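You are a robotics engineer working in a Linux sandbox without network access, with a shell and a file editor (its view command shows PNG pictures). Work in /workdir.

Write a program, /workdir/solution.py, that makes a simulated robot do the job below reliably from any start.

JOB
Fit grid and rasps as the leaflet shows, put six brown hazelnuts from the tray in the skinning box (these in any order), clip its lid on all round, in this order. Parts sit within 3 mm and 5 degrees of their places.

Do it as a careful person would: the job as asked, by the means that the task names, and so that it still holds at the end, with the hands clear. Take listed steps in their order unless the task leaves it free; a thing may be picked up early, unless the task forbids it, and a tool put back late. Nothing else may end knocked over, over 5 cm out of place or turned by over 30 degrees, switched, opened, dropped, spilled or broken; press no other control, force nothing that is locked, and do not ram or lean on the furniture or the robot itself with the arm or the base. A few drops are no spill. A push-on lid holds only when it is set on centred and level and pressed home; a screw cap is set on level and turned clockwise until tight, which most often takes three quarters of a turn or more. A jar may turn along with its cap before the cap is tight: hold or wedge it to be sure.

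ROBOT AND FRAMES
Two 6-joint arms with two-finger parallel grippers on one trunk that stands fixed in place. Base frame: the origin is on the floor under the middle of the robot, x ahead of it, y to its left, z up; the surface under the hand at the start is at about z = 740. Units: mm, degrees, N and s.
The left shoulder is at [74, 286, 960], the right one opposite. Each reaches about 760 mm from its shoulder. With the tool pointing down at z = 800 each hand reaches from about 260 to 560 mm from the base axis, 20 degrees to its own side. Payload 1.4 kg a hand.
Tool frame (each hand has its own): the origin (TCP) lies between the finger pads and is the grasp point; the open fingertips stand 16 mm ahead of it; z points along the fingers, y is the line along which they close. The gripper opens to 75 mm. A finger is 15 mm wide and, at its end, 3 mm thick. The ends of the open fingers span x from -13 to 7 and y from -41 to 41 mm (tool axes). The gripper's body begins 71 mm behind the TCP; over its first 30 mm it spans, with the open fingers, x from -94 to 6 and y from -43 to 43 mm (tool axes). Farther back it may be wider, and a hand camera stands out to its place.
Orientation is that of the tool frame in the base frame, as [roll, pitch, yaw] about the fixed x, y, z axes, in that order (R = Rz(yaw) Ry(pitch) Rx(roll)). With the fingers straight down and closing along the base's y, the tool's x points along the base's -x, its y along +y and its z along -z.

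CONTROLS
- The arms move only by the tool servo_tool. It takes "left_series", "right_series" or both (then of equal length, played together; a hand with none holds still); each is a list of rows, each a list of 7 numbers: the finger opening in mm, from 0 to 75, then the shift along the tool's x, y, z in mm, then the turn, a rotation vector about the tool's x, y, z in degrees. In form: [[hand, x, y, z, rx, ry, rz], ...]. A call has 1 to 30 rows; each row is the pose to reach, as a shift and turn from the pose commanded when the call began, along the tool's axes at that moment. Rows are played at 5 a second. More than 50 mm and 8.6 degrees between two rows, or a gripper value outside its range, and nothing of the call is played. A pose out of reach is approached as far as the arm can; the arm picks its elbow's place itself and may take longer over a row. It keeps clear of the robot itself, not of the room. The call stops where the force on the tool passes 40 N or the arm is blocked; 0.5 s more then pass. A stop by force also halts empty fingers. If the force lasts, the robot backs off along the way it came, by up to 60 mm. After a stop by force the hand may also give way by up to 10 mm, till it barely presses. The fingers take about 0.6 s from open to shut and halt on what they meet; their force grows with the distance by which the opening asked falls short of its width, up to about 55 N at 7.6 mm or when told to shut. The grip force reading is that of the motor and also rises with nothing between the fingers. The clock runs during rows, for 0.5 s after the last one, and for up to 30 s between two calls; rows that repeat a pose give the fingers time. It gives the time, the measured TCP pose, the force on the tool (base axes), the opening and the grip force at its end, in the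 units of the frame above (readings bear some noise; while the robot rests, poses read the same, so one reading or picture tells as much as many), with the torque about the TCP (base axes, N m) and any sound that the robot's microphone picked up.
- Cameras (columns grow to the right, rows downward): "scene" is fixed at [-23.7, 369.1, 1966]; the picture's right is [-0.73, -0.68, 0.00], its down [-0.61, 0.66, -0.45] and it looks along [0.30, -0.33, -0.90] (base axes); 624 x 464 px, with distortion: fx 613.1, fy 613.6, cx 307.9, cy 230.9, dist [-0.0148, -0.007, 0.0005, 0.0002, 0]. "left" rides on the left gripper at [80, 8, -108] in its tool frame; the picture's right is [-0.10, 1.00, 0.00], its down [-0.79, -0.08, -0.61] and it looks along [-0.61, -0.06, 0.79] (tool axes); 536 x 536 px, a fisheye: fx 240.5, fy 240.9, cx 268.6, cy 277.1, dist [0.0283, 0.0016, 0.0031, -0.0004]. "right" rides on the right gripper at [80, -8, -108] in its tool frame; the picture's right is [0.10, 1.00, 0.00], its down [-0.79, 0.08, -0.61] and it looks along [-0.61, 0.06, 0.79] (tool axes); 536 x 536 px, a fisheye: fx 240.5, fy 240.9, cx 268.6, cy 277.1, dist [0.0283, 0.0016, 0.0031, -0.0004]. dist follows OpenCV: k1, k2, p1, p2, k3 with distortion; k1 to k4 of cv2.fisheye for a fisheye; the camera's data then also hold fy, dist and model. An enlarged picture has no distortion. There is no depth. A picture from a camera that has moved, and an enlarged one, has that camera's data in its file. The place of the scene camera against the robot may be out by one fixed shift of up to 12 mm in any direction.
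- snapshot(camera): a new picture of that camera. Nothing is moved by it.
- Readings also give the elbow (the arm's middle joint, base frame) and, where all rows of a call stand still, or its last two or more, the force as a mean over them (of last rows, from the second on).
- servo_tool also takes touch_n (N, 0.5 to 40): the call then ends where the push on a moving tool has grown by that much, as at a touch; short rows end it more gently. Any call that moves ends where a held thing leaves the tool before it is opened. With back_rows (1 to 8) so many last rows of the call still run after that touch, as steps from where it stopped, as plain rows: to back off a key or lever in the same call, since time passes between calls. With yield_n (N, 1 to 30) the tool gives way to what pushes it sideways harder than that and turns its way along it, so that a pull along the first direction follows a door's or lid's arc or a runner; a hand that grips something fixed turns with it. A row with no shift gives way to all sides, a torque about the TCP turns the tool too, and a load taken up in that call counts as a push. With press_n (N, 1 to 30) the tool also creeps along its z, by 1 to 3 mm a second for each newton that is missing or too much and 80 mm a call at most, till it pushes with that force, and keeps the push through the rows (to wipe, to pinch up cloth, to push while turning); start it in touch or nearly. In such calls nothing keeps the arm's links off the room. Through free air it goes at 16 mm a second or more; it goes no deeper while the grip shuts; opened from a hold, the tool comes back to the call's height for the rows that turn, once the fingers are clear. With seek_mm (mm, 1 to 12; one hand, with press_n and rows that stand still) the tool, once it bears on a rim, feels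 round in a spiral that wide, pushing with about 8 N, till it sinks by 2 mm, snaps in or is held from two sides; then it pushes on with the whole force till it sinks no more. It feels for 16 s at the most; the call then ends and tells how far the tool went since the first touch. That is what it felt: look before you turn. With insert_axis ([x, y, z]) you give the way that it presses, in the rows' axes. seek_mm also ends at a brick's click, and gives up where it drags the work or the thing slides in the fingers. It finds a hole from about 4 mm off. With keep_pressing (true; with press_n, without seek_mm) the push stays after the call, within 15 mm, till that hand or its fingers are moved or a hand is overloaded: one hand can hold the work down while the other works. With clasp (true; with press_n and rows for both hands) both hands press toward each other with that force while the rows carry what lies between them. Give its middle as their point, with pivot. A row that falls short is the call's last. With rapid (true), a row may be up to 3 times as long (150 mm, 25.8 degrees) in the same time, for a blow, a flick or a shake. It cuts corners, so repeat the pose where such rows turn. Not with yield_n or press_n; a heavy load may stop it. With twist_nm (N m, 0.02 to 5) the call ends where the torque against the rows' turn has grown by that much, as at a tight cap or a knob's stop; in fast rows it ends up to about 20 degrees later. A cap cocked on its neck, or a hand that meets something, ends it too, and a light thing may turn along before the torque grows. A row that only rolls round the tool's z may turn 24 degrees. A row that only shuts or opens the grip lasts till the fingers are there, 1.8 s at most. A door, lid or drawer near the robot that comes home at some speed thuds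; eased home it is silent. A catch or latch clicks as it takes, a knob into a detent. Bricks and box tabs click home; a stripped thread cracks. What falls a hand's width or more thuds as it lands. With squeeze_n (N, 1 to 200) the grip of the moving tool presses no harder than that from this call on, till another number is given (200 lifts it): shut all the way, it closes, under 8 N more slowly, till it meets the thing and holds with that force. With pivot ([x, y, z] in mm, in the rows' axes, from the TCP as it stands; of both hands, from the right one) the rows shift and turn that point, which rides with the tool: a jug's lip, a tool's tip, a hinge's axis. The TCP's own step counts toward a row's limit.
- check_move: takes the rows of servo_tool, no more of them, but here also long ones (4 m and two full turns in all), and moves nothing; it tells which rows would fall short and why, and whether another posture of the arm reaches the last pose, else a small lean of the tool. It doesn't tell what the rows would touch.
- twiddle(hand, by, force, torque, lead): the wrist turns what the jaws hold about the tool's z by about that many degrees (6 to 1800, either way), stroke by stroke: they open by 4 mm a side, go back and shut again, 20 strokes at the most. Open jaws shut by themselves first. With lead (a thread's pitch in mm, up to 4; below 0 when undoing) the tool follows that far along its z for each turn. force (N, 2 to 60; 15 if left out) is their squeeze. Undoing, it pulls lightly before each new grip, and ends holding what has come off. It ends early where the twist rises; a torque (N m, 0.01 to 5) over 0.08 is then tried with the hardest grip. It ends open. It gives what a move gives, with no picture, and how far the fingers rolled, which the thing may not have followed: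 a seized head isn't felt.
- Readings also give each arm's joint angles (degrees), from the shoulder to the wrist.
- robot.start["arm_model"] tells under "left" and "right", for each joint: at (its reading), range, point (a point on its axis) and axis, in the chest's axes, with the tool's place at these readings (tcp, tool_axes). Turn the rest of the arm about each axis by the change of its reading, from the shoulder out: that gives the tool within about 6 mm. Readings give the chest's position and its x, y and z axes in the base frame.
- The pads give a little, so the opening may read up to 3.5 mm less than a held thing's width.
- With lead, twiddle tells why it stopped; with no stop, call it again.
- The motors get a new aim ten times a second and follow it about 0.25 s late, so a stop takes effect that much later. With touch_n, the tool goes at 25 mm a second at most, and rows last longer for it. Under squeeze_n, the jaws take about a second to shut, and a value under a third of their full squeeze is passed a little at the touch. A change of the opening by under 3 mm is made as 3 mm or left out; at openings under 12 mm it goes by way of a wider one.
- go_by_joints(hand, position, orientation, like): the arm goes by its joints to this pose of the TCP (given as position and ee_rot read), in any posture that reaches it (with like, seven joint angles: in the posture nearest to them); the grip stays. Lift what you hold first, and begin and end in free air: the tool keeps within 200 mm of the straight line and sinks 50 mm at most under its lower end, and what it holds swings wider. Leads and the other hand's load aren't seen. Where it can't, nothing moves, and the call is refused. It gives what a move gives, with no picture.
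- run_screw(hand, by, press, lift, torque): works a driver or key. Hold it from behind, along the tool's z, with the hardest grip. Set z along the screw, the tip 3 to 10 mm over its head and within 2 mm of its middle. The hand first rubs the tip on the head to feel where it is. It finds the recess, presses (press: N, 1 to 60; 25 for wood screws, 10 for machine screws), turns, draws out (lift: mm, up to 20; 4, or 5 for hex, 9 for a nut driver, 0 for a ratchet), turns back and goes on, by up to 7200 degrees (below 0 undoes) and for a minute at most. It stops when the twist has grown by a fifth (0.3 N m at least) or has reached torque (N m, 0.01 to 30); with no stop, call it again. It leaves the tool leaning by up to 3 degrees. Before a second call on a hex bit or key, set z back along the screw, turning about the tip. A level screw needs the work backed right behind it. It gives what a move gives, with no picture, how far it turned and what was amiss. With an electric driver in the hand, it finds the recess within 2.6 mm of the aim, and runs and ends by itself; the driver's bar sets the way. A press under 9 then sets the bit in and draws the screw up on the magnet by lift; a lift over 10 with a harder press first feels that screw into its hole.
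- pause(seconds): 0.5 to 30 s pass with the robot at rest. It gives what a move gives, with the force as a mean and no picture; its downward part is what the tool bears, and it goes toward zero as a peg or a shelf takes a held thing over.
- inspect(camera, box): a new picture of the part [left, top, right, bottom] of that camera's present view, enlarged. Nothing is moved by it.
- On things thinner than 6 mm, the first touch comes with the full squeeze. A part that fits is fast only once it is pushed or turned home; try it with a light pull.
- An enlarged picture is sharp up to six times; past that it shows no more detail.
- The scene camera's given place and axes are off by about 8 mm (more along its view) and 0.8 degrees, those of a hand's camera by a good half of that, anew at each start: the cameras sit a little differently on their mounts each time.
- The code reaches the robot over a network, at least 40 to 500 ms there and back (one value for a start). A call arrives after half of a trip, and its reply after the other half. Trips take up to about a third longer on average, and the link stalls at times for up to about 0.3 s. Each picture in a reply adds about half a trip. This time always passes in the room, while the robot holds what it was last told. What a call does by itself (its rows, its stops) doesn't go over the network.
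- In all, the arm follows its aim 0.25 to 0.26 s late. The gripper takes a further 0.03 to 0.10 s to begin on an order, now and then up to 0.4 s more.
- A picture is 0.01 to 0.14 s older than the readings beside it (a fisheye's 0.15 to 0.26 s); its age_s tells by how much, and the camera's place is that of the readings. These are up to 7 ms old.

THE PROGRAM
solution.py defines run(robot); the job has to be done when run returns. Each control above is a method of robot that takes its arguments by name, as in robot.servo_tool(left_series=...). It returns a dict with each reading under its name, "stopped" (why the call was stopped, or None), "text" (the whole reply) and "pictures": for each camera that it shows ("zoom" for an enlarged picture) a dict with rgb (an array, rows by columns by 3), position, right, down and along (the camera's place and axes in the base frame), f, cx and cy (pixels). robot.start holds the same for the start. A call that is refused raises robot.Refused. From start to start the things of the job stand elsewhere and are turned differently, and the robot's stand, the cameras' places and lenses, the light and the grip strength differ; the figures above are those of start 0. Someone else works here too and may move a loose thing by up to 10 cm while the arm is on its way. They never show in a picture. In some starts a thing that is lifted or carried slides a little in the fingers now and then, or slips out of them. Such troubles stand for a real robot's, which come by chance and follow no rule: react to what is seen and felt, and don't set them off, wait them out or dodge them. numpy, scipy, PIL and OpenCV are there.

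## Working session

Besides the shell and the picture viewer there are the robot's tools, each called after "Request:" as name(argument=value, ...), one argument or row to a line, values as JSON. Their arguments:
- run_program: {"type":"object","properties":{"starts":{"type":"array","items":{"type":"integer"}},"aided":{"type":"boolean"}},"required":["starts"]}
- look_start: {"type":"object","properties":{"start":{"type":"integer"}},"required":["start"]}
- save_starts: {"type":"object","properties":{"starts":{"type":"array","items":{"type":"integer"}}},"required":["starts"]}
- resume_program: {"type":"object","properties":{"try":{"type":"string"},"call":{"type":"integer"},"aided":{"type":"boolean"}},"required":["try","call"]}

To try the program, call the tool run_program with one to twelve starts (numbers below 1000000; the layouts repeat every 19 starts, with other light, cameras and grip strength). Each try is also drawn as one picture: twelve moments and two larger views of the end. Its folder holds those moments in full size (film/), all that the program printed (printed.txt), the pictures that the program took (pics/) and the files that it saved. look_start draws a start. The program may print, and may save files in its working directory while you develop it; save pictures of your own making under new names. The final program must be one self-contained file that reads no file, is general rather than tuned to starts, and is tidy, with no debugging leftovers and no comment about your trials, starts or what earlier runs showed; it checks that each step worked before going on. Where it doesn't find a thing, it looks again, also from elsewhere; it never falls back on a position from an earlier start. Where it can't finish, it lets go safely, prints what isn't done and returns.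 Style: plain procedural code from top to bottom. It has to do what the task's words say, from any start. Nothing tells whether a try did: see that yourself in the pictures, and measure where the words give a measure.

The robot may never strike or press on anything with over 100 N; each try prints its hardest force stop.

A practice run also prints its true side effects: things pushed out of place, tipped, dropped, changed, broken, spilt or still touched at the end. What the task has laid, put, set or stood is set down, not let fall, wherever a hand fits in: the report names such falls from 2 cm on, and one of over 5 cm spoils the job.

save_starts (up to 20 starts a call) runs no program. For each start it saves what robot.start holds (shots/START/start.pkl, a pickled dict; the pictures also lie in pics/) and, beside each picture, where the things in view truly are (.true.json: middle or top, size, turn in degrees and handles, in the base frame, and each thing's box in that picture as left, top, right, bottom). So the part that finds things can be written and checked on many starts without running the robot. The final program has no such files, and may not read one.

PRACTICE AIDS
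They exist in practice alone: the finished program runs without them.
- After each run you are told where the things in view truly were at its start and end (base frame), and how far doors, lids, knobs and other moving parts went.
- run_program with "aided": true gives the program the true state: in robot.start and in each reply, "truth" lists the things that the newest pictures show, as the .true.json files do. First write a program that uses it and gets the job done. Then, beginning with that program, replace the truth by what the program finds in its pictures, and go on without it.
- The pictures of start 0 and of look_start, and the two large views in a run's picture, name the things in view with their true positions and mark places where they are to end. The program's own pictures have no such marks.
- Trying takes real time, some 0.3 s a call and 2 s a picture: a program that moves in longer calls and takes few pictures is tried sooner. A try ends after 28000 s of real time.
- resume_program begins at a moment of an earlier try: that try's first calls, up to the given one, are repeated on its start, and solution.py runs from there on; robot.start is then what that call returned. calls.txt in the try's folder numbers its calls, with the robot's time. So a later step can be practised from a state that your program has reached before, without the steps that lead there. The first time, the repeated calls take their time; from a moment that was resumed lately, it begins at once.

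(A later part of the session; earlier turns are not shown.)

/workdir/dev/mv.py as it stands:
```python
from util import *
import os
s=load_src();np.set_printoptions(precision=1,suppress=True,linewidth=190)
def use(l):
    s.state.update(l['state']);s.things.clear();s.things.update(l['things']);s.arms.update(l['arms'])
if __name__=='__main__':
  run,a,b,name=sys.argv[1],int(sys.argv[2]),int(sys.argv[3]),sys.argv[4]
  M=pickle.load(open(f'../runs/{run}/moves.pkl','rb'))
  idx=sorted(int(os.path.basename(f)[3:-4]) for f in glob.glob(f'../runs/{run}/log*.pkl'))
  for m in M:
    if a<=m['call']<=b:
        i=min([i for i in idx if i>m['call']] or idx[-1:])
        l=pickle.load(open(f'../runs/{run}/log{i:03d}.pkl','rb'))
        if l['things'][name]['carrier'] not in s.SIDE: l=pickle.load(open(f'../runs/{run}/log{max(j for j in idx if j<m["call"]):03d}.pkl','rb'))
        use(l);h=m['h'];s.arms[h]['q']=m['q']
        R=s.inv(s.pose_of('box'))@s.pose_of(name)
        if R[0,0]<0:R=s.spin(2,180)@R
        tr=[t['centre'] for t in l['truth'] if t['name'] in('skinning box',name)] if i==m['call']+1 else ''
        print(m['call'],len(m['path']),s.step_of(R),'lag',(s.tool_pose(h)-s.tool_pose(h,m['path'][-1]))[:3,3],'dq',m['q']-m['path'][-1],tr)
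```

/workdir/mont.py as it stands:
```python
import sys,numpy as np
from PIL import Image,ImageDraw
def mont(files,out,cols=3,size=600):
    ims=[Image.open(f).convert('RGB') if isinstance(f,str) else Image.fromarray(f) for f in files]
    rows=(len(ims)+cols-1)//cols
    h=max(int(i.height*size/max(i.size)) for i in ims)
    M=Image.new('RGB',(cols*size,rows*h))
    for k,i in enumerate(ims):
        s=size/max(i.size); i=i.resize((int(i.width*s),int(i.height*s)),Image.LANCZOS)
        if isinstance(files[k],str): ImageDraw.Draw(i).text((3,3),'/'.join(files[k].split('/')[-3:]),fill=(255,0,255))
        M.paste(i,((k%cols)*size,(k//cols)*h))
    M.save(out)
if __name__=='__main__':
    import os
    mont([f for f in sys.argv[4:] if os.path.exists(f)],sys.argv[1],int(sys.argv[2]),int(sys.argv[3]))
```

```bash
cd /workdir; cat src/i_steps.py
```

```text
# ------------------------------------------------------------------ ways to hold the parts

GRID_SEATS = shift(z=4) @ spin(Z, np.array([0, 180]))
RASP_SEATS = spin(Z, np.array([0, 180])) @ shift(-70, 0, 4)
LID_SEATS = shift(z=65) @ spin(Z, np.array([0, 180]))
NUDGES = ((0, 0), (0, 0), (1, 1), (-1, -1), (1, -1), (-1, 1), (2, 0), (-2, 0), (0, 2), (0, -2))
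NUTS = 6


def pinch(yaw, tilt, depth):
    """Tool poses that pinch the origin from above with the fingertips that far beyond it."""
    return spin(Z, yaw) @ spin(Y, -tilt) @ DOWN @ shift(-1, 0, depth - 16)


def grips(poses, cost, width, opening, slack):
    """A family of grips: the width held, the opening to come with, and how much wider to open when letting go."""
    return dict(poses=poses, cost=cost, width=width, opening=opening, slack=slack)


def post_grips():
    yaw, tilt = combinations(range(0, 360, 15), (0, 10, 20, 30, 40, 48))
    return [grips(shift(z=39) @ pinch(yaw, tilt, 10), (tilt / 40) ** 2, 13, 34, 12)]


def handle_grips():
    yaw, tilt = combinations((0, 180), range(-30, 46, 5))
    return [grips(shift(z=25) @ pinch(yaw, tilt, 8), (tilt / 30) ** 2, 14, 38, 20),
            grips(shift(z=24) @ pinch(yaw + 90, tilt, 7), 2 + (tilt / 30) ** 2, 60, 75, 14)]


def rasp_grips():
    along, yaw, tilt = combinations((-25, -16, 16, 25), (-90, 90), range(-30, 46, 10))
    plate = grips(shift(0, along, 50) @ pinch(yaw, tilt, 6), (tilt / 35) ** 2 + abs(along) / 30, 4, 26, 5)
    yaw, tilt = combinations((0, 180), range(-130, 131, 10))
    fin = grips(shift(14, 0, 45) @ pinch(yaw, tilt, 6), 0.5 + abs(tilt) / 50, 4, 26, 14)
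    along, yaw, tilt = combinations((-25, 25), (0, 180), range(-40, 41, 10))
    edges = grips(shift(0, along, 28) @ spin(Y, -90) @ pinch(yaw + 90, tilt, 3), 4 + (tilt / 35) ** 2, 56, 75, 18)
    for family in plate, fin:
        free = distance_to(apply(family["poses"], hand_points(12)), thing_blocks("rasp", np.eye(4)))
        family.update(poses=family["poses"][free > 2], cost=family["cost"][free > 2])
    return [plate, fin, edges]


def grip_cost(hand, family, T, blocks, cost=0.0, opening=None):
    """Cost of each grip on a thing at pose T, with the way in along the fingers and the way up."""
    poses = T @ family["poses"]
    for near in (poses @ shift(z=-50), shift(z=90) @ poses):
        cost = cost + np.where(joint_room(joints_for(hand, near)) > 0, 0, np.inf)
    return awkwardness(hand, poses, opening or family["opening"], blocks, cost)


def seat_costs(hand, name, family, seats):
    return np.array([grip_cost(hand, family, pose_of("box") @ seat, obstacles(name), 0.0, family["width"])
                     for seat in seats])


def best_grip(name, families, later):
    """The hand, family and grip that suit a thing best where it lies, counting the cost of what comes later."""
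    choices = []
    for hand, family in itertools.product(SIDE, families):
        cost = grip_cost(hand, family, pose_of(name), obstacles(name), family["cost"] + later(hand, family))
        choices.append((cost.min(), hand, family, family["poses"][cost.argmin()]))
    cost, *choice = min(choices, key=lambda choice: choice[0])
    require(np.isfinite(cost), f"no hand can get at the {name}")
    return choice


# ------------------------------------------------------------------ taking, carrying and seating

def take(name, hand, family, grip):
    """Closes in on a thing, looking twice on the way, and shuts the fingers on it."""
    arms[hand]["opening"] = family["opening"]
    travel(hand, pose_of(name) @ grip @ shift(z=-50))
    require(find_again(hand, name), f"the {name} isn't where it was")
    slide(hand, pose_of(name) @ grip @ shift(z=-24))
    require(find_again(hand, name), f"the {name} isn't where it was")
    settle(hand, pose_of(name) @ grip)
    set_fingers(hand, 0, squeeze_n=20 if name == "nut" else 200)
    require(abs(arms[hand]["gap"] + 0.7 - family["width"]) < 2.6 + family["width"] / 20, f"the {name} was missed")
    arms[hand].update(width=arms[hand]["gap"], slack=family["slack"])


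def lift(name, hand, height):
    believe(name, pose_of(name), np.full(6, 0.3), hand)
    loosen(name, (1, 1, 1, 2, 2, 2), tool_pose(hand))
    slide(hand, shift(z=height) @ tool_pose(hand))
    watch(hand, name)


def watch(hand, name, *others):
    """Measures how a thing sits in the fingers, and other things in the same picture."""
    require(arms[hand]["gap"] > arms[hand]["width"] / 2, f"the {name} has slipped out")
    picture = picture_of(hand, name, *others)
    for spread in (0.3, 3.0, 7.0):
        loosen(name, spread * np.array([1, 0.3, 1, 0.5, 2, 0.5]), tool_pose(hand) @ shift(z=8))
        if measure(picture, name):
            return all([track(picture, other) for other in others])
    raise RuntimeError(f"the {name} isn't seen in the fingers")


def carrying(hand, name, T):
    """The tool pose that brings a held thing to pose T."""
    return T @ inv(pose_of(name)) @ tool_pose(hand)


def let_go(hand, way=None):
    slide(hand, tool_pose(hand))
    set_fingers(hand, min(75.0, arms[hand]["gap"] + arms[hand]["slack"]))
    for name in held_by(hand):
        believe(name, pose_of(name), (1, 1, 1, 1, 1, 1), "box")
    slide(hand, tool_pose(hand) @ shift(z=-50) if way is None else way @ tool_pose(hand))


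def present_grip(hand, name):
    return grips((inv(pose_of(name)) @ tool_pose(hand))[None], 0.0, arms[hand]["gap"], arms[hand]["gap"], 0)


def lower_into_box(hand, name, seat, heights):
    """Lowers a held part onto its seat, lining it up anew at each height; where it catches, it tries beside."""
    def goal(height):
        return carrying(hand, name, pose_of("box") @ shift(*nudges[0], height) @ seat)

    nudges = list(NUDGES)
    park(OTHER[hand])
    travel(hand, goal(heights[0]))
    k = 0
    while k + 1 < len(heights):
        require(watch(hand, name, "box") or k or name == "lid", "the box isn't where it was")
        if slide(hand, goal(heights[k + 1]), 3)[2] < 4:
            k += 1
        else:
            nudges.pop(0)
            require(nudges, f"the {name} doesn't go in")
            k = max(k - 1, 0)
            slide(hand, goal(heights[k]))


def is_seated(name, seats):
    steps = step_of(inv(pose_of("box") @ seats @ shift(z=25)) @ pose_of(name) @ shift(z=25))
    return np.any((norm(steps[:, :3], axis=1) < 3) & (norm(steps[:, 3:], axis=1) < 4.5))


def fit_grid():
    hand, *grip = best_grip("grid", post_grips(), lambda h, family: seat_costs(h, "grid", family, GRID_SEATS).min(0))
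    park(OTHER[hand])
    take("grid", hand, *grip)
    lift("grid", hand, 20)
    seat = GRID_SEATS[seat_costs(hand, "grid", present_grip(hand, "grid"), GRID_SEATS).argmin()]
    lower_into_box(hand, "grid", seat, (85, 74, 63, 53, 41, 21, -1))
    let_go(hand)
    find_again(hand, "box", "grid")
    require(is_seated("grid", GRID_SEATS), "the grid isn't seated")


def free_slots(name):
    return np.array([seat for seat in RASP_SEATS
                     if not any(is_seated(other, seat[None]) for other in RASPS if other != name and other in things)])


def hand_over(giver, name, seats):
    """Passes a rasp to the other hand, which takes it so that it can put it on one of the seats."""
    taker, held = OTHER[giver], present_grip(giver, name)["poses"][0]
    spots = shift(*combinations((360, 420), (-60, 0, 60), (TABLE + 150, TABLE + 190)))
    places = (spots[:, None] @ step_pose(np.c_[np.zeros((150, 3)), Rotation.random(150, 0).as_rotvec(degrees=True)])
              ).reshape(-1, 4, 4)
    costs = awkwardness(giver, places @ held, 75, obstacles(name),
                        np.where(joint_room(joints_for(giver, places @ held @ shift(z=-50))) > 3, 0, np.inf))
    families = [dict(family, cost=family["cost"] + seat_costs(taker, name, family, seats).min(0))
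                for family in rasp_grips()[:2]]
    choices = []
    for k, family in itertools.product(np.flatnonzero(np.isfinite(costs)), families):
        poses = places[k] @ family["poses"]
        room = np.minimum(*(joint_room(joints_for(taker, poses @ shift(z=back))) for back in (0, -50)))
        cost = (costs[k] + family["cost"] + np.where(room > 3, 20 / (abs(room) + 4), np.inf)
                + 3 * poses[:, :3, 2] @ (places[k] @ held)[:3, 2])
        choices += [(cost[j], k, family, family["poses"][j]) for j in np.argsort(cost)[:3] if np.isfinite(cost[j])]
    for _, k, family, grip in sorted(choices, key=lambda choice: choice[0])[:400]:
        blocks = obstacles(name) + arm_blocks(giver, joints_for(giver, places[k] @ held))
        way_in = joints_for(taker, places[k] @ grip @ shift(z=np.array([0, -25, -50])))
        if clearance(taker, way_in, family["opening"], blocks).min() > 8:
            park(taker)
            travel(giver, places[k] @ held)
            watch(giver, name)
            take(name, taker, family, grip)
            believe(name, pose_of(name), (2, 2, 2, 2, 2, 2), taker)
            let_go(giver)
            park(giver)
            watch(taker, name)
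            return taker
    raise RuntimeError(f"the {name} can't be passed to the other hand")


def fit_rasp(name):
    seats = free_slots(name)
    hand, *grip = best_grip(name, rasp_grips(),
                            lambda h, family: np.minimum(seat_costs(h, name, family, seats).min(0), 15))
    park(OTHER[hand])
    take(name, hand, *grip)
    lift(name, hand, 45)
    if not np.isfinite(seat_costs(hand, name, present_grip(hand, name), seats)).any():
        hand = hand_over(hand, name, seats)
    seat = seats[seat_costs(hand, name, present_grip(hand, name), seats).argmin()]
    lower_into_box(hand, name, seat, (89, 79, 70, 60, 48, 24, -1))
    press_down(hand, tool_pose(hand), 8)
    let_go(hand)
    find_again(hand, "box", name)
    require(is_seated(name, seats), f"the {name} isn't seated")


# ------------------------------------------------------------------ sliding the box within reach

def in_box():
    return ["box"] + held_by("box")


def box_places():
    """Poses to which the box can slide in a straight move, without touching a thing or leaving the table."""
    start = pose_of("box")
    x, y, yaw = combinations(range(-200, 41, 20), range(-120, 121, 20), range(-120, 121, 15))
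    foot = block_skin((-88, 88), (-58, 58), (8, 9), 20)
    places = shift(x, y) @ start @ spin(Z, yaw)
    corners = apply(places, block((-65, 65), (-35, 35), (0,)))[..., :2]
    keep = (corners @ state["table"][:, :2].T + state["table"][:, 2]).max((1, 2)) < 0
    blocks = obstacles(*in_box())[2:]
    least = distance_to(apply(start, foot), blocks)
    for part in np.linspace(1, 0.125, 8):
        way = shift(part * x[keep], part * y[keep]) @ start @ spin(Z, part * yaw[keep])
        keep[keep] = distance_to(apply(way, foot), blocks) > min(10, least - 1)
    return places[keep], np.c_[x, y, yaw][keep]


def slide_box(handle, families, rate):
    """Slides the box, held by the grid's post or the lid's handle, to the place that rates best."""
    places, moves = box_places()
    costs = rate(places) + norm(moves / (150, 150, 90), axis=1) + moves.any(1)
    start, blocks = pose_of("box"), obstacles(*in_box())
    for k in np.argsort(costs)[:25]:
        if not moves[k].any():
            return

        def later(hand, family):
            return grip_cost(hand, family, places[k] @ inv(start) @ pose_of(handle),
                             blocks + thing_blocks("box", places[k]))

        try:
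            hand, *grip = best_grip(handle, families, later)
        except RuntimeError:
            continue
        park(OTHER[hand])
        take(handle, hand, *grip)
        x, y, yaw = np.linspace(0, moves[k], 2 + int(norm(moves[k] / (8, 8, 4))))[1:].T
        follow(hand, shift(x, y, -1) @ carrying(hand, "box", pose_of("box") @ spin(Z, yaw)))
        believe("box", upright(places[k]), (5, 5, 0.1, 0.1, 0.1, 3))
        let_go(hand)
        require(find_again(hand, handle, "box"), "the box isn't where it was slid")
        return
    raise RuntimeError("the box can't be slid within reach")


def upright(T, height=TABLE):
    return shift(*T[:2, 3], height) @ spin(Z, yaw_of(T))


def bring_box_near():
    def rate(places):
        far = sum(np.maximum(norm((places - FOOT[hand])[:, :2, 3], axis=1) - 470, 0) ** 2 for hand in SIDE)
        return far / 40 ** 2 + (wrap(yaw_of(places) - 90, 180) / 35) ** 2

    slide_box("grid", post_grips(), rate)


# ------------------------------------------------------------------ the nuts

def nut_grips():
    yaw, tilt = combinations(range(0, 360, 15), (0, 10, 20, 30, 40))
    return [grips(pinch(yaw, tilt, 5.5), (tilt / 40) ** 2, 16, 30, 5)]


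def nut_spot(hand, inside):
    """The best tool pose, in the box's frame, to set a nut on the grid beside those inside, and its cost."""
    x, y, yaw, tilt = combinations(range(-40, 41, 10), range(-28, 29, 7), range(0, 360, 30), (10, 20, 30, 40))
    spots = shift(x, y, 25) @ pinch(yaw, tilt, 5.5)
    poses = pose_of("box") @ spots
    blocks = obstacles("nut") + [part for place in inside for part in thing_blocks("nut", shift(*place))]
    room = distance_to(poses[:, None, :3, 3] + 12 * UP, blocks)
    cost = awkwardness(hand, poses, 22, blocks, np.where(room > 13, 0, np.inf), 1000)
    return spots[cost.argmin()], cost.min()


def nuts_inside(*pictures):
    return find_nuts(pictures, spots_on("box", 60, 44, 22), "brown")


def take_nut(place, others):
    believe("nut", shift(*place), np.ones(6))
    state["nuts"] = others
    hand, *grip = best_grip("nut", nut_grips(), lambda h, family: nut_spot(h, [])[1] + 2 * (h == "left"))
    park(OTHER[hand])
    take("nut", hand, *grip)
    believe("nut", pose_of("nut"), np.ones(6), hand)
    slide(hand, shift(z=30) @ tool_pose(hand))
    return hand


def set_nut_in(hand):
    travel(hand, shift(z=70) @ pose_of("box") @ nut_spot(hand, [])[0])
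    picture = picture_of(hand, "box")
    require(track(picture, "box") | track(picture, "grid"), "the box isn't where it was")
    spot, cost = nut_spot(hand, nuts_inside(picture))
    require(np.isfinite(cost), "there is no room for the hand in the box")
    slide(hand, shift(z=65) @ pose_of("box") @ spot)
    require(arms[hand]["gap"] > 8, "the nut has slipped out")
    slide(hand, pose_of("box") @ spot, 8)
    state["delivered"] += 1
    let_go(hand, shift(z=70))
    del things["nut"]


def nuts_waiting():
    """The brown nuts in the tray, and the burnt ones."""
    picture = take_picture(view("tray"), apply(pose_of("tray"), thing_points("tray")))
    return [find_nuts([picture], spots_on("tray", 75, 60, 9), colour) for colour in ("brown", "dark")]


def fill_box():
    brown, burnt = nuts_waiting()
    while brown and state["delivered"] < NUTS:
        set_nut_in(take_nut(brown.pop(0), brown + burnt))
    pictures = [picture_of(view("box", [hand]), "box") for hand in SIDE]
    print("inside", [len(nuts_inside(p)) for p in pictures], len(nuts_inside(*pictures)), "burnt", len(burnt))


# ------------------------------------------------------------------ the lid and its clips

def look_past_lid(hand, seat):
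    """Holds the lid beside the box, so that it doesn't hide it, and measures the box."""
    above = carrying(hand, "lid", pose_of("box") @ shift(z=35) @ seat)
    beside = unit(above[:2, 1]) * np.array([[-150], [-130], [130], [150]])
    poses = shift(*beside.T) @ above
    cost = awkwardness(hand, poses, arms[hand]["gap"], obstacles("lid"), poses[:, 0, 3] / 100)
    if np.isfinite(cost.min()):
        travel(hand, poses[cost.argmin()])
        require(watch(hand, "lid", "box"), "the box isn't where it was")


def press_home(hand):
    """Presses the held lid down ever harder till it snaps on. Tells whether it did."""
    T = tool_pose(hand)
    for force in (12, 18, 24, 30):
        if "snap" in state["sounds"] or not press_down(hand, T, force):
            break
    press_down(hand, T, 0)
    return "snap" in state["sounds"]


def fit_lid():
    hand, *grip = best_grip("lid", handle_grips(), lambda h, family: seat_costs(h, "lid", family, LID_SEATS).min(0))
    park(OTHER[hand])
    take("lid", hand, *grip)
    lift("lid", hand, 20)
    seat = LID_SEATS[seat_costs(hand, "lid", present_grip(hand, "lid"), LID_SEATS).argmin()]
    state["sounds"] = ""
    for nudge in NUDGES:
        look_past_lid(hand, seat)
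        lower_into_box(hand, "lid", shift(*nudge) @ seat, (30, 20, 11, 0))
        if press_home(hand):
            break
        slide(hand, shift(z=25) @ tool_pose(hand))
    let_go(hand)
    find_again(hand, "lid")
    require(is_seated("lid", LID_SEATS), "the lid isn't seated")


def folding(angle, side, tilt):
    """Tool pose on a hinge, and opening, with one fingertip on the lid and the other on the clip at that angle."""
    rest = np.array([-38.0, 0.0, 4.0])
    span = np.stack([16 * cos(angle) + 1.2 * sin(angle), 0 * angle, 1.2 * cos(angle) - 16 * sin(angle)], -1) - rest
    opening = norm(span, axis=-1)
    return (shift(*rest) @ spin(Y, -angle_of(span[..., 0], span[..., 2])) @ shift(opening / 2)
            @ pinch(90 * side, tilt, 0) @ shift(-4 * np.sign(tilt))), opening


FOLDS = combinations((1, -1), (-15, 0, 15, 30, 40))


def fold_room(hand, hinges):
    """How far from its joints' limits an arm stays in each of the ways to fold clips on these hinges."""
    return np.min([joint_room(joints_for(hand, shift(z=up) @ hinges[..., None, :, :] @ folding(angle, *FOLDS)[0]))
                   for angle, up in ((-10, 40), (90, 40), (90, -25))], 0)


def fold_clip(k, hand, side, tilt):
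    park(OTHER[hand])
    angles = np.array([-10, -10, -10, 5, 20, 35, 50, 60, 70, 80, 88, 95, 95, 95])
    forces = np.r_[4, 8, np.linspace(11, 15, len(angles) - 2)]
    poses, openings = folding(angles, side, tilt)
    arms[hand]["opening"] = openings[0]
    travel(hand, shift(z=35) @ pose_of("lid") @ HINGES[k][0] @ poses[0])
    require(find_again(hand, "lid"), "the lid isn't where it was")
    poses = pose_of("lid") @ HINGES[k][0] @ poses
    slide(hand, poses[0], 8)
    path = [pushing(hand, T, -force * UP) for T, force in zip(poses, forces)]
    play(hand, path, openings, squeeze_n=200)
    arms[hand]["opening"] += 10
    slide(hand, shift(z=40) @ poses[-1])
    things["lid"]["clips"][k] = 90
    things["lid"]["model"] = lid_model(things["lid"]["clips"])
    find_again(hand, "lid")


def clip_lid():
    def rate(places):
        lids = places @ inv(pose_of("box")) @ pose_of("lid")
        rooms = [np.max([fold_room(hand, lids @ HINGES[k][0]).max(1) for hand in SIDE], 0) for k in flat]
        return sum(np.where(room > 4, 40 / (abs(room) + 2), 20) for room in rooms)

    things["lid"].setdefault("clips", [0, 0, 0, 0])
    for _ in range(12):
        flat = [k for k in range(4) if things["lid"]["clips"][k] < 85]
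        if not flat:
            return
        choices = []
        for k, hand in itertools.product(flat, SIDE):
            hinge = pose_of("lid") @ HINGES[k][0]
            cost = np.where(fold_room(hand, hinge) > 1, (FOLDS[1] / 30) ** 2, np.inf)
            cost = awkwardness(hand, hinge @ folding(90, *FOLDS)[0], 50, obstacles(*in_box()), cost)
            choices.append((cost.min(), k, hand, FOLDS[0][cost.argmin()], FOLDS[1][cost.argmin()]))
        if np.isfinite(min(choices)[0]):
            fold_clip(*min(choices)[1:])
        else:
            slide_box("lid", handle_grips(), rate)
    raise RuntimeError("a clip doesn't close")
```

```bash
cd /workdir; cat dev/fake.py dev/util.py dev/lay.py dev/tn.py; ls runs | tail -30; df -h . | tail -1; ls shots/0 shots/0/pics
```

```text
"""Kinematic dry run of the planner on the saved layouts: no physics, perfect vision."""
from util import *
import json,time,traceback
s=load_src();np.set_printoptions(precision=1,suppress=True,linewidth=190)
from scipy.spatial.transform import Rotation as Rot
TN={"skinning box":"box","grid":"grid","skinning box lid":"lid","rasp plate":"rasp","plate rack":"rack","tray":"tray"}
def layout(n):
    out=[]
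    for f in glob.glob(f'../shots/{n}/pics/*.true.json'):
        J=json.load(open(f));J=J if isinstance(J,list) else J.get('things')
        for t in J:
            if t['name'] in TN and not any(o['centre']==t['centre'] for o in out): out.append(t)
    return out
class Fake:
    Refused=ValueError
    def __init__(r,n): r.start=pickle.load(open(f'../shots/{n}/start.pkl','rb'));r.now=dict(r.start);r.rows=0;r.calls=0;r.width=0
    def servo_tool(r,**k):
        for h in s.SIDE:
            if h+'_series' in k:
                rows=np.array(k[h+'_series']);P=s.step_pose(np.vstack([np.zeros(6),rows[:,1:]]));d=s.step_of(s.inv(P[:-1])@P[1:])
                assert len(rows)<=30 and s.norm(d[:,:3],axis=1).max()<50 and s.norm(d[:,3:],axis=1).max()<8.6 and 0<=rows[:,0].min() and rows[:,0].max()<=75,d
                T=s.arms[h]['read']@P[-1];r.rows+=len(rows);r.calls+=1
                r.now.update({h+'_position':T[:3,3],h+'_ee_rot':Rot.from_matrix(T[:3,:3]).as_euler('xyz',degrees=True),h+'_finger_gap':rows[-1,0] or (r.now[h+'_finger_gap'] if s.arms[h]['opening']==0 else r.width)})
        return dict(r.now,stopped=None,text='heard: snap')
s.take_picture=lambda h,*a,**k:dict(hand=h);s.measure=lambda *a,**k:True
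_take=s.take
def take(name,hand,family,grip):
    s.state['robot'].width=family['width']-.5;G=s.pose_of(name)@grip
    print(f"{name[:6]}:{hand[0]}w{family['width']}s{family['slack']}t{s.tilt_of(G@s.DOWN):.0f}",end=' ');_take(name,hand,family,grip)
s.take=take
def setup(n):
    s.begin(Fake(n));k=0
    for t in layout(n):
        name=TN[t['name']];T=s.shift(*t['centre'][:2],t['foot_top_z'][0])@s.spin(2,t['yaw'])
        if name=='rasp':
            name=s.RASPS[k];k+=1;T=T@s.spin(2,180)@s.shift(-10)
            if t['centre'][2]<760: T=s.shift(*t['centre'])@s.spin(2,t['yaw']+180)@s.spin(1,-90 if n==18 else 56)@s.shift(-10,0,-28);T[2,3]+=740-s.apply(T,s.MODELS['rasp']['corners'])[:,2].min()
        s.believe(name,T,np.ones(6))
    P=np.vstack([s.apply(s.pose_of(k),s.thing_points(k)) for k in s.things])
    s.state.update(leaflet=s.shift(P[:,0].max()+10,0,740),table=s.ConvexHull(P[:,:2]).equations)
if __name__=='__main__':
  for n in map(int,sys.argv[1:]):
    setup(n);t0=time.time();print(n,end=' ')
    for f,a in ((s.fit_grid,()),(s.bring_box_near,()),(s.fit_rasp,s.RASPS[:1]),(s.fit_rasp,s.RASPS[1:]),(s.fit_lid,()),(s.clip_lid,())):
        try: f(*a)
        except RuntimeError as e:
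            print('**',f.__name__,e,[x.name for x in traceback.extract_tb(e.__traceback__)][2:-1],end=' ')
            for h in s.SIDE:
                for k in s.held_by(h): del s.things[k]
        if f in (s.bring_box_near,s.clip_lid): print('box',s.pose_of('box')[:2,3].round(),round(s.yaw_of(s.pose_of('box'))),end=' ')
    print('| calls',s.state['robot'].calls,'rows',s.state['robot'].rows,'cpu %.0f'%(time.time()-t0),flush=True)
import pickle,glob,sys,numpy as np,cv2
sys.path.insert(0,'/workdir')
from mont import mont
def logs(run): return [dict(pickle.load(open(f,'rb')),i=int(f[-7:-4]),run=run) for f in sorted(glob.glob(f'/workdir/runs/{run}/log*.pkl'))]
def lab(im,s):
    im=np.ascontiguousarray(im).copy();cv2.putText(im,str(s),(4,18),0,0.6,(255,0,255),2);return im
def ruler(o,x0,y0,k,step=5):
    o=np.ascontiguousarray(o)
    for x in range(int(np.ceil(x0)),int(x0+o.shape[1]/k)):
        u=int(round((x-x0)*k));cv2.line(o,(u,0),(u,12 if x%step==0 else 5),(255,0,0),1)
        if x%step==0 and (k>8 or x%10==0): cv2.putText(o,str(x),(u-10,26),0,0.4,(255,0,0),1)
    for y in range(int(np.ceil(y0)),int(y0+o.shape[0]/k)):
        u=int(round((y-y0)*k));cv2.line(o,(0,u),(12 if y%step==0 else 5,u),(255,0,0),1)
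        if y%step==0 and (k>8 or y%10==0): cv2.putText(o,str(y),(14,u+4),0,0.4,(255,0,0),1)
    for x in range(int(np.ceil(x0/step))*step,int(x0+o.shape[1]/k),step):
        for y in range(int(np.ceil(y0/step))*step,int(y0+o.shape[0]/k),step):
            cv2.circle(o,(int(round((x-x0)*k)),int(round((y-y0)*k))),1,(255,0,0),-1)
    return o
def rect(p,O,ex,ey,x0,y0,w,h,k,T=None):
    from base import proj
    xs,ys=np.meshgrid(x0+np.arange(int(w*k))/k,y0+np.arange(int(h*k))/k)
    X=np.array(O)+xs.reshape(-1,1)*ex+ys.reshape(-1,1)*ey
    uv=proj(p,X,T).astype(np.float32).reshape(*xs.shape,2)
    return ruler(cv2.remap(p['rgb'],uv[...,0],uv[...,1],cv2.INTER_CUBIC),x0,y0,k)
def tru(L,name):
    out=[]
    for l in L:
        for t in l['truth']:
            if t['name']==name and not any(np.linalg.norm(np.subtract(t['centre'],o['centre']))<5 for o in out): out.append(t)
    return out
def load_src(names=None):
    import types
    m=types.ModuleType('sol')
    for f in sorted(glob.glob('/workdir/src/*.py')):
        exec(compile(open(f).read(),f,'exec'),m.__dict__)
    return m
def draw_fit(s,p,fits,k=1.5):
    im=cv2.resize(p['rgb'],None,fx=k,fy=k,interpolation=cv2.INTER_CUBIC)
    for f in fits:
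        if 'edges' not in f: continue
        e=f['edges']
        for u,a,ok,o in zip(e['pixel'],e['along'],f['found'],e['outline']):
            A=((u-.6*a+.5)*k-.5)*16;B=((u+.6*a+.5)*k-.5)*16
            cv2.line(im,tuple(A.astype(int)),tuple(B.astype(int)),((0,160,0) if o else (0,0,255)) if ok else (255,0,0),1,cv2.LINE_AA,4)
    return im
from fake import *
ims=[]
for n in range(19):
    setup(n);im=np.full((330,520,3),255,np.uint8)
    f=lambda p:np.c_[260-p[:,1]/2,(800-p[:,0])/2].astype(np.int32)
    for k in s.things:
        for T,sd in s.thing_blocks(k):
            cv2.polylines(im,[cv2.convexHull(f(s.apply(T,s.block(*sd))))],True,{'box':(0,0,0),'grid':(0,160,160),'lid':(0,120,0),'rasp':(255,100,0),'rack':(100,50,0),'tray':(0,0,255)}[s.kind_of(k)],1)
    for h in s.SIDE: cv2.circle(im,tuple(f(s.tool_pose(h)[None,:3,3])[0]),3,(255,0,255),-1)
    for x in (200,400,600): im[(800-x)//2,::4]=128
    ims.append(lab(im,n))
mont(ims,'../v/a.png',4,480)
from mv import *
for run in sys.argv[1:]:
  for f in sorted(glob.glob(f'../runs/{run}/log*.pkl')):
    l=pickle.load(open(f,'rb'));use(l);p=l['pic']
    if 'tray' not in s.things or l['calls']<37 or 50<l['calls']<155: continue
    out=[]
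    for name,z,a,b in(('tray',9,75,60),('box',22,60,44)):
        if name=='box' and l['calls']<155: continue
        pl=s.apply(s.pose_of(name),s.block(np.arange(-a,a+1,1.5),np.arange(-b,b+1,1.5),(z,)))
        for col,tn in(('brown','brown'),('dark','burnt')):
            T=np.array([t['centre'] for t in l['truth'] if tn in t['name'] and (t['centre'][2]>755)==(name=='box')]+[[0,0,0]])
            F=s.find_nuts([p],pl,col)
            if F:out.append(f"{name} {col} {len(T)-1}: "+' '.join('%.1f'%s.norm((T-x)[:,:2],axis=1).min() for x in F))
    print(l['calls'],p['hand'][0],' | '.join(out))
002_start12
003_start12
004_start3
004_start5
004_start9
005_start17
005_start2
005_start9
006_start0
006_start13
007_start0
008_start0
009_start0
010_start0
011_start0
012_start0
013_start0
013_start9
014_start1
014_start16
014_start9
015_start1
015_start5
015_start7
015_start9
/dev/vda        252G  2.9G   79G   4% /
shots/0:
pics
start.pkl

shots/0/pics:
000_left.json
000_left.png
000_left.true.json
000_right.json
000_right.png
000_right.true.json
000_scene.json
000_scene.png
000_scene.true.json
```

```bash
cd /workdir/dev; rm -f ../v/*; python3 lay.py; ls ../v
```

```text
a.png
```

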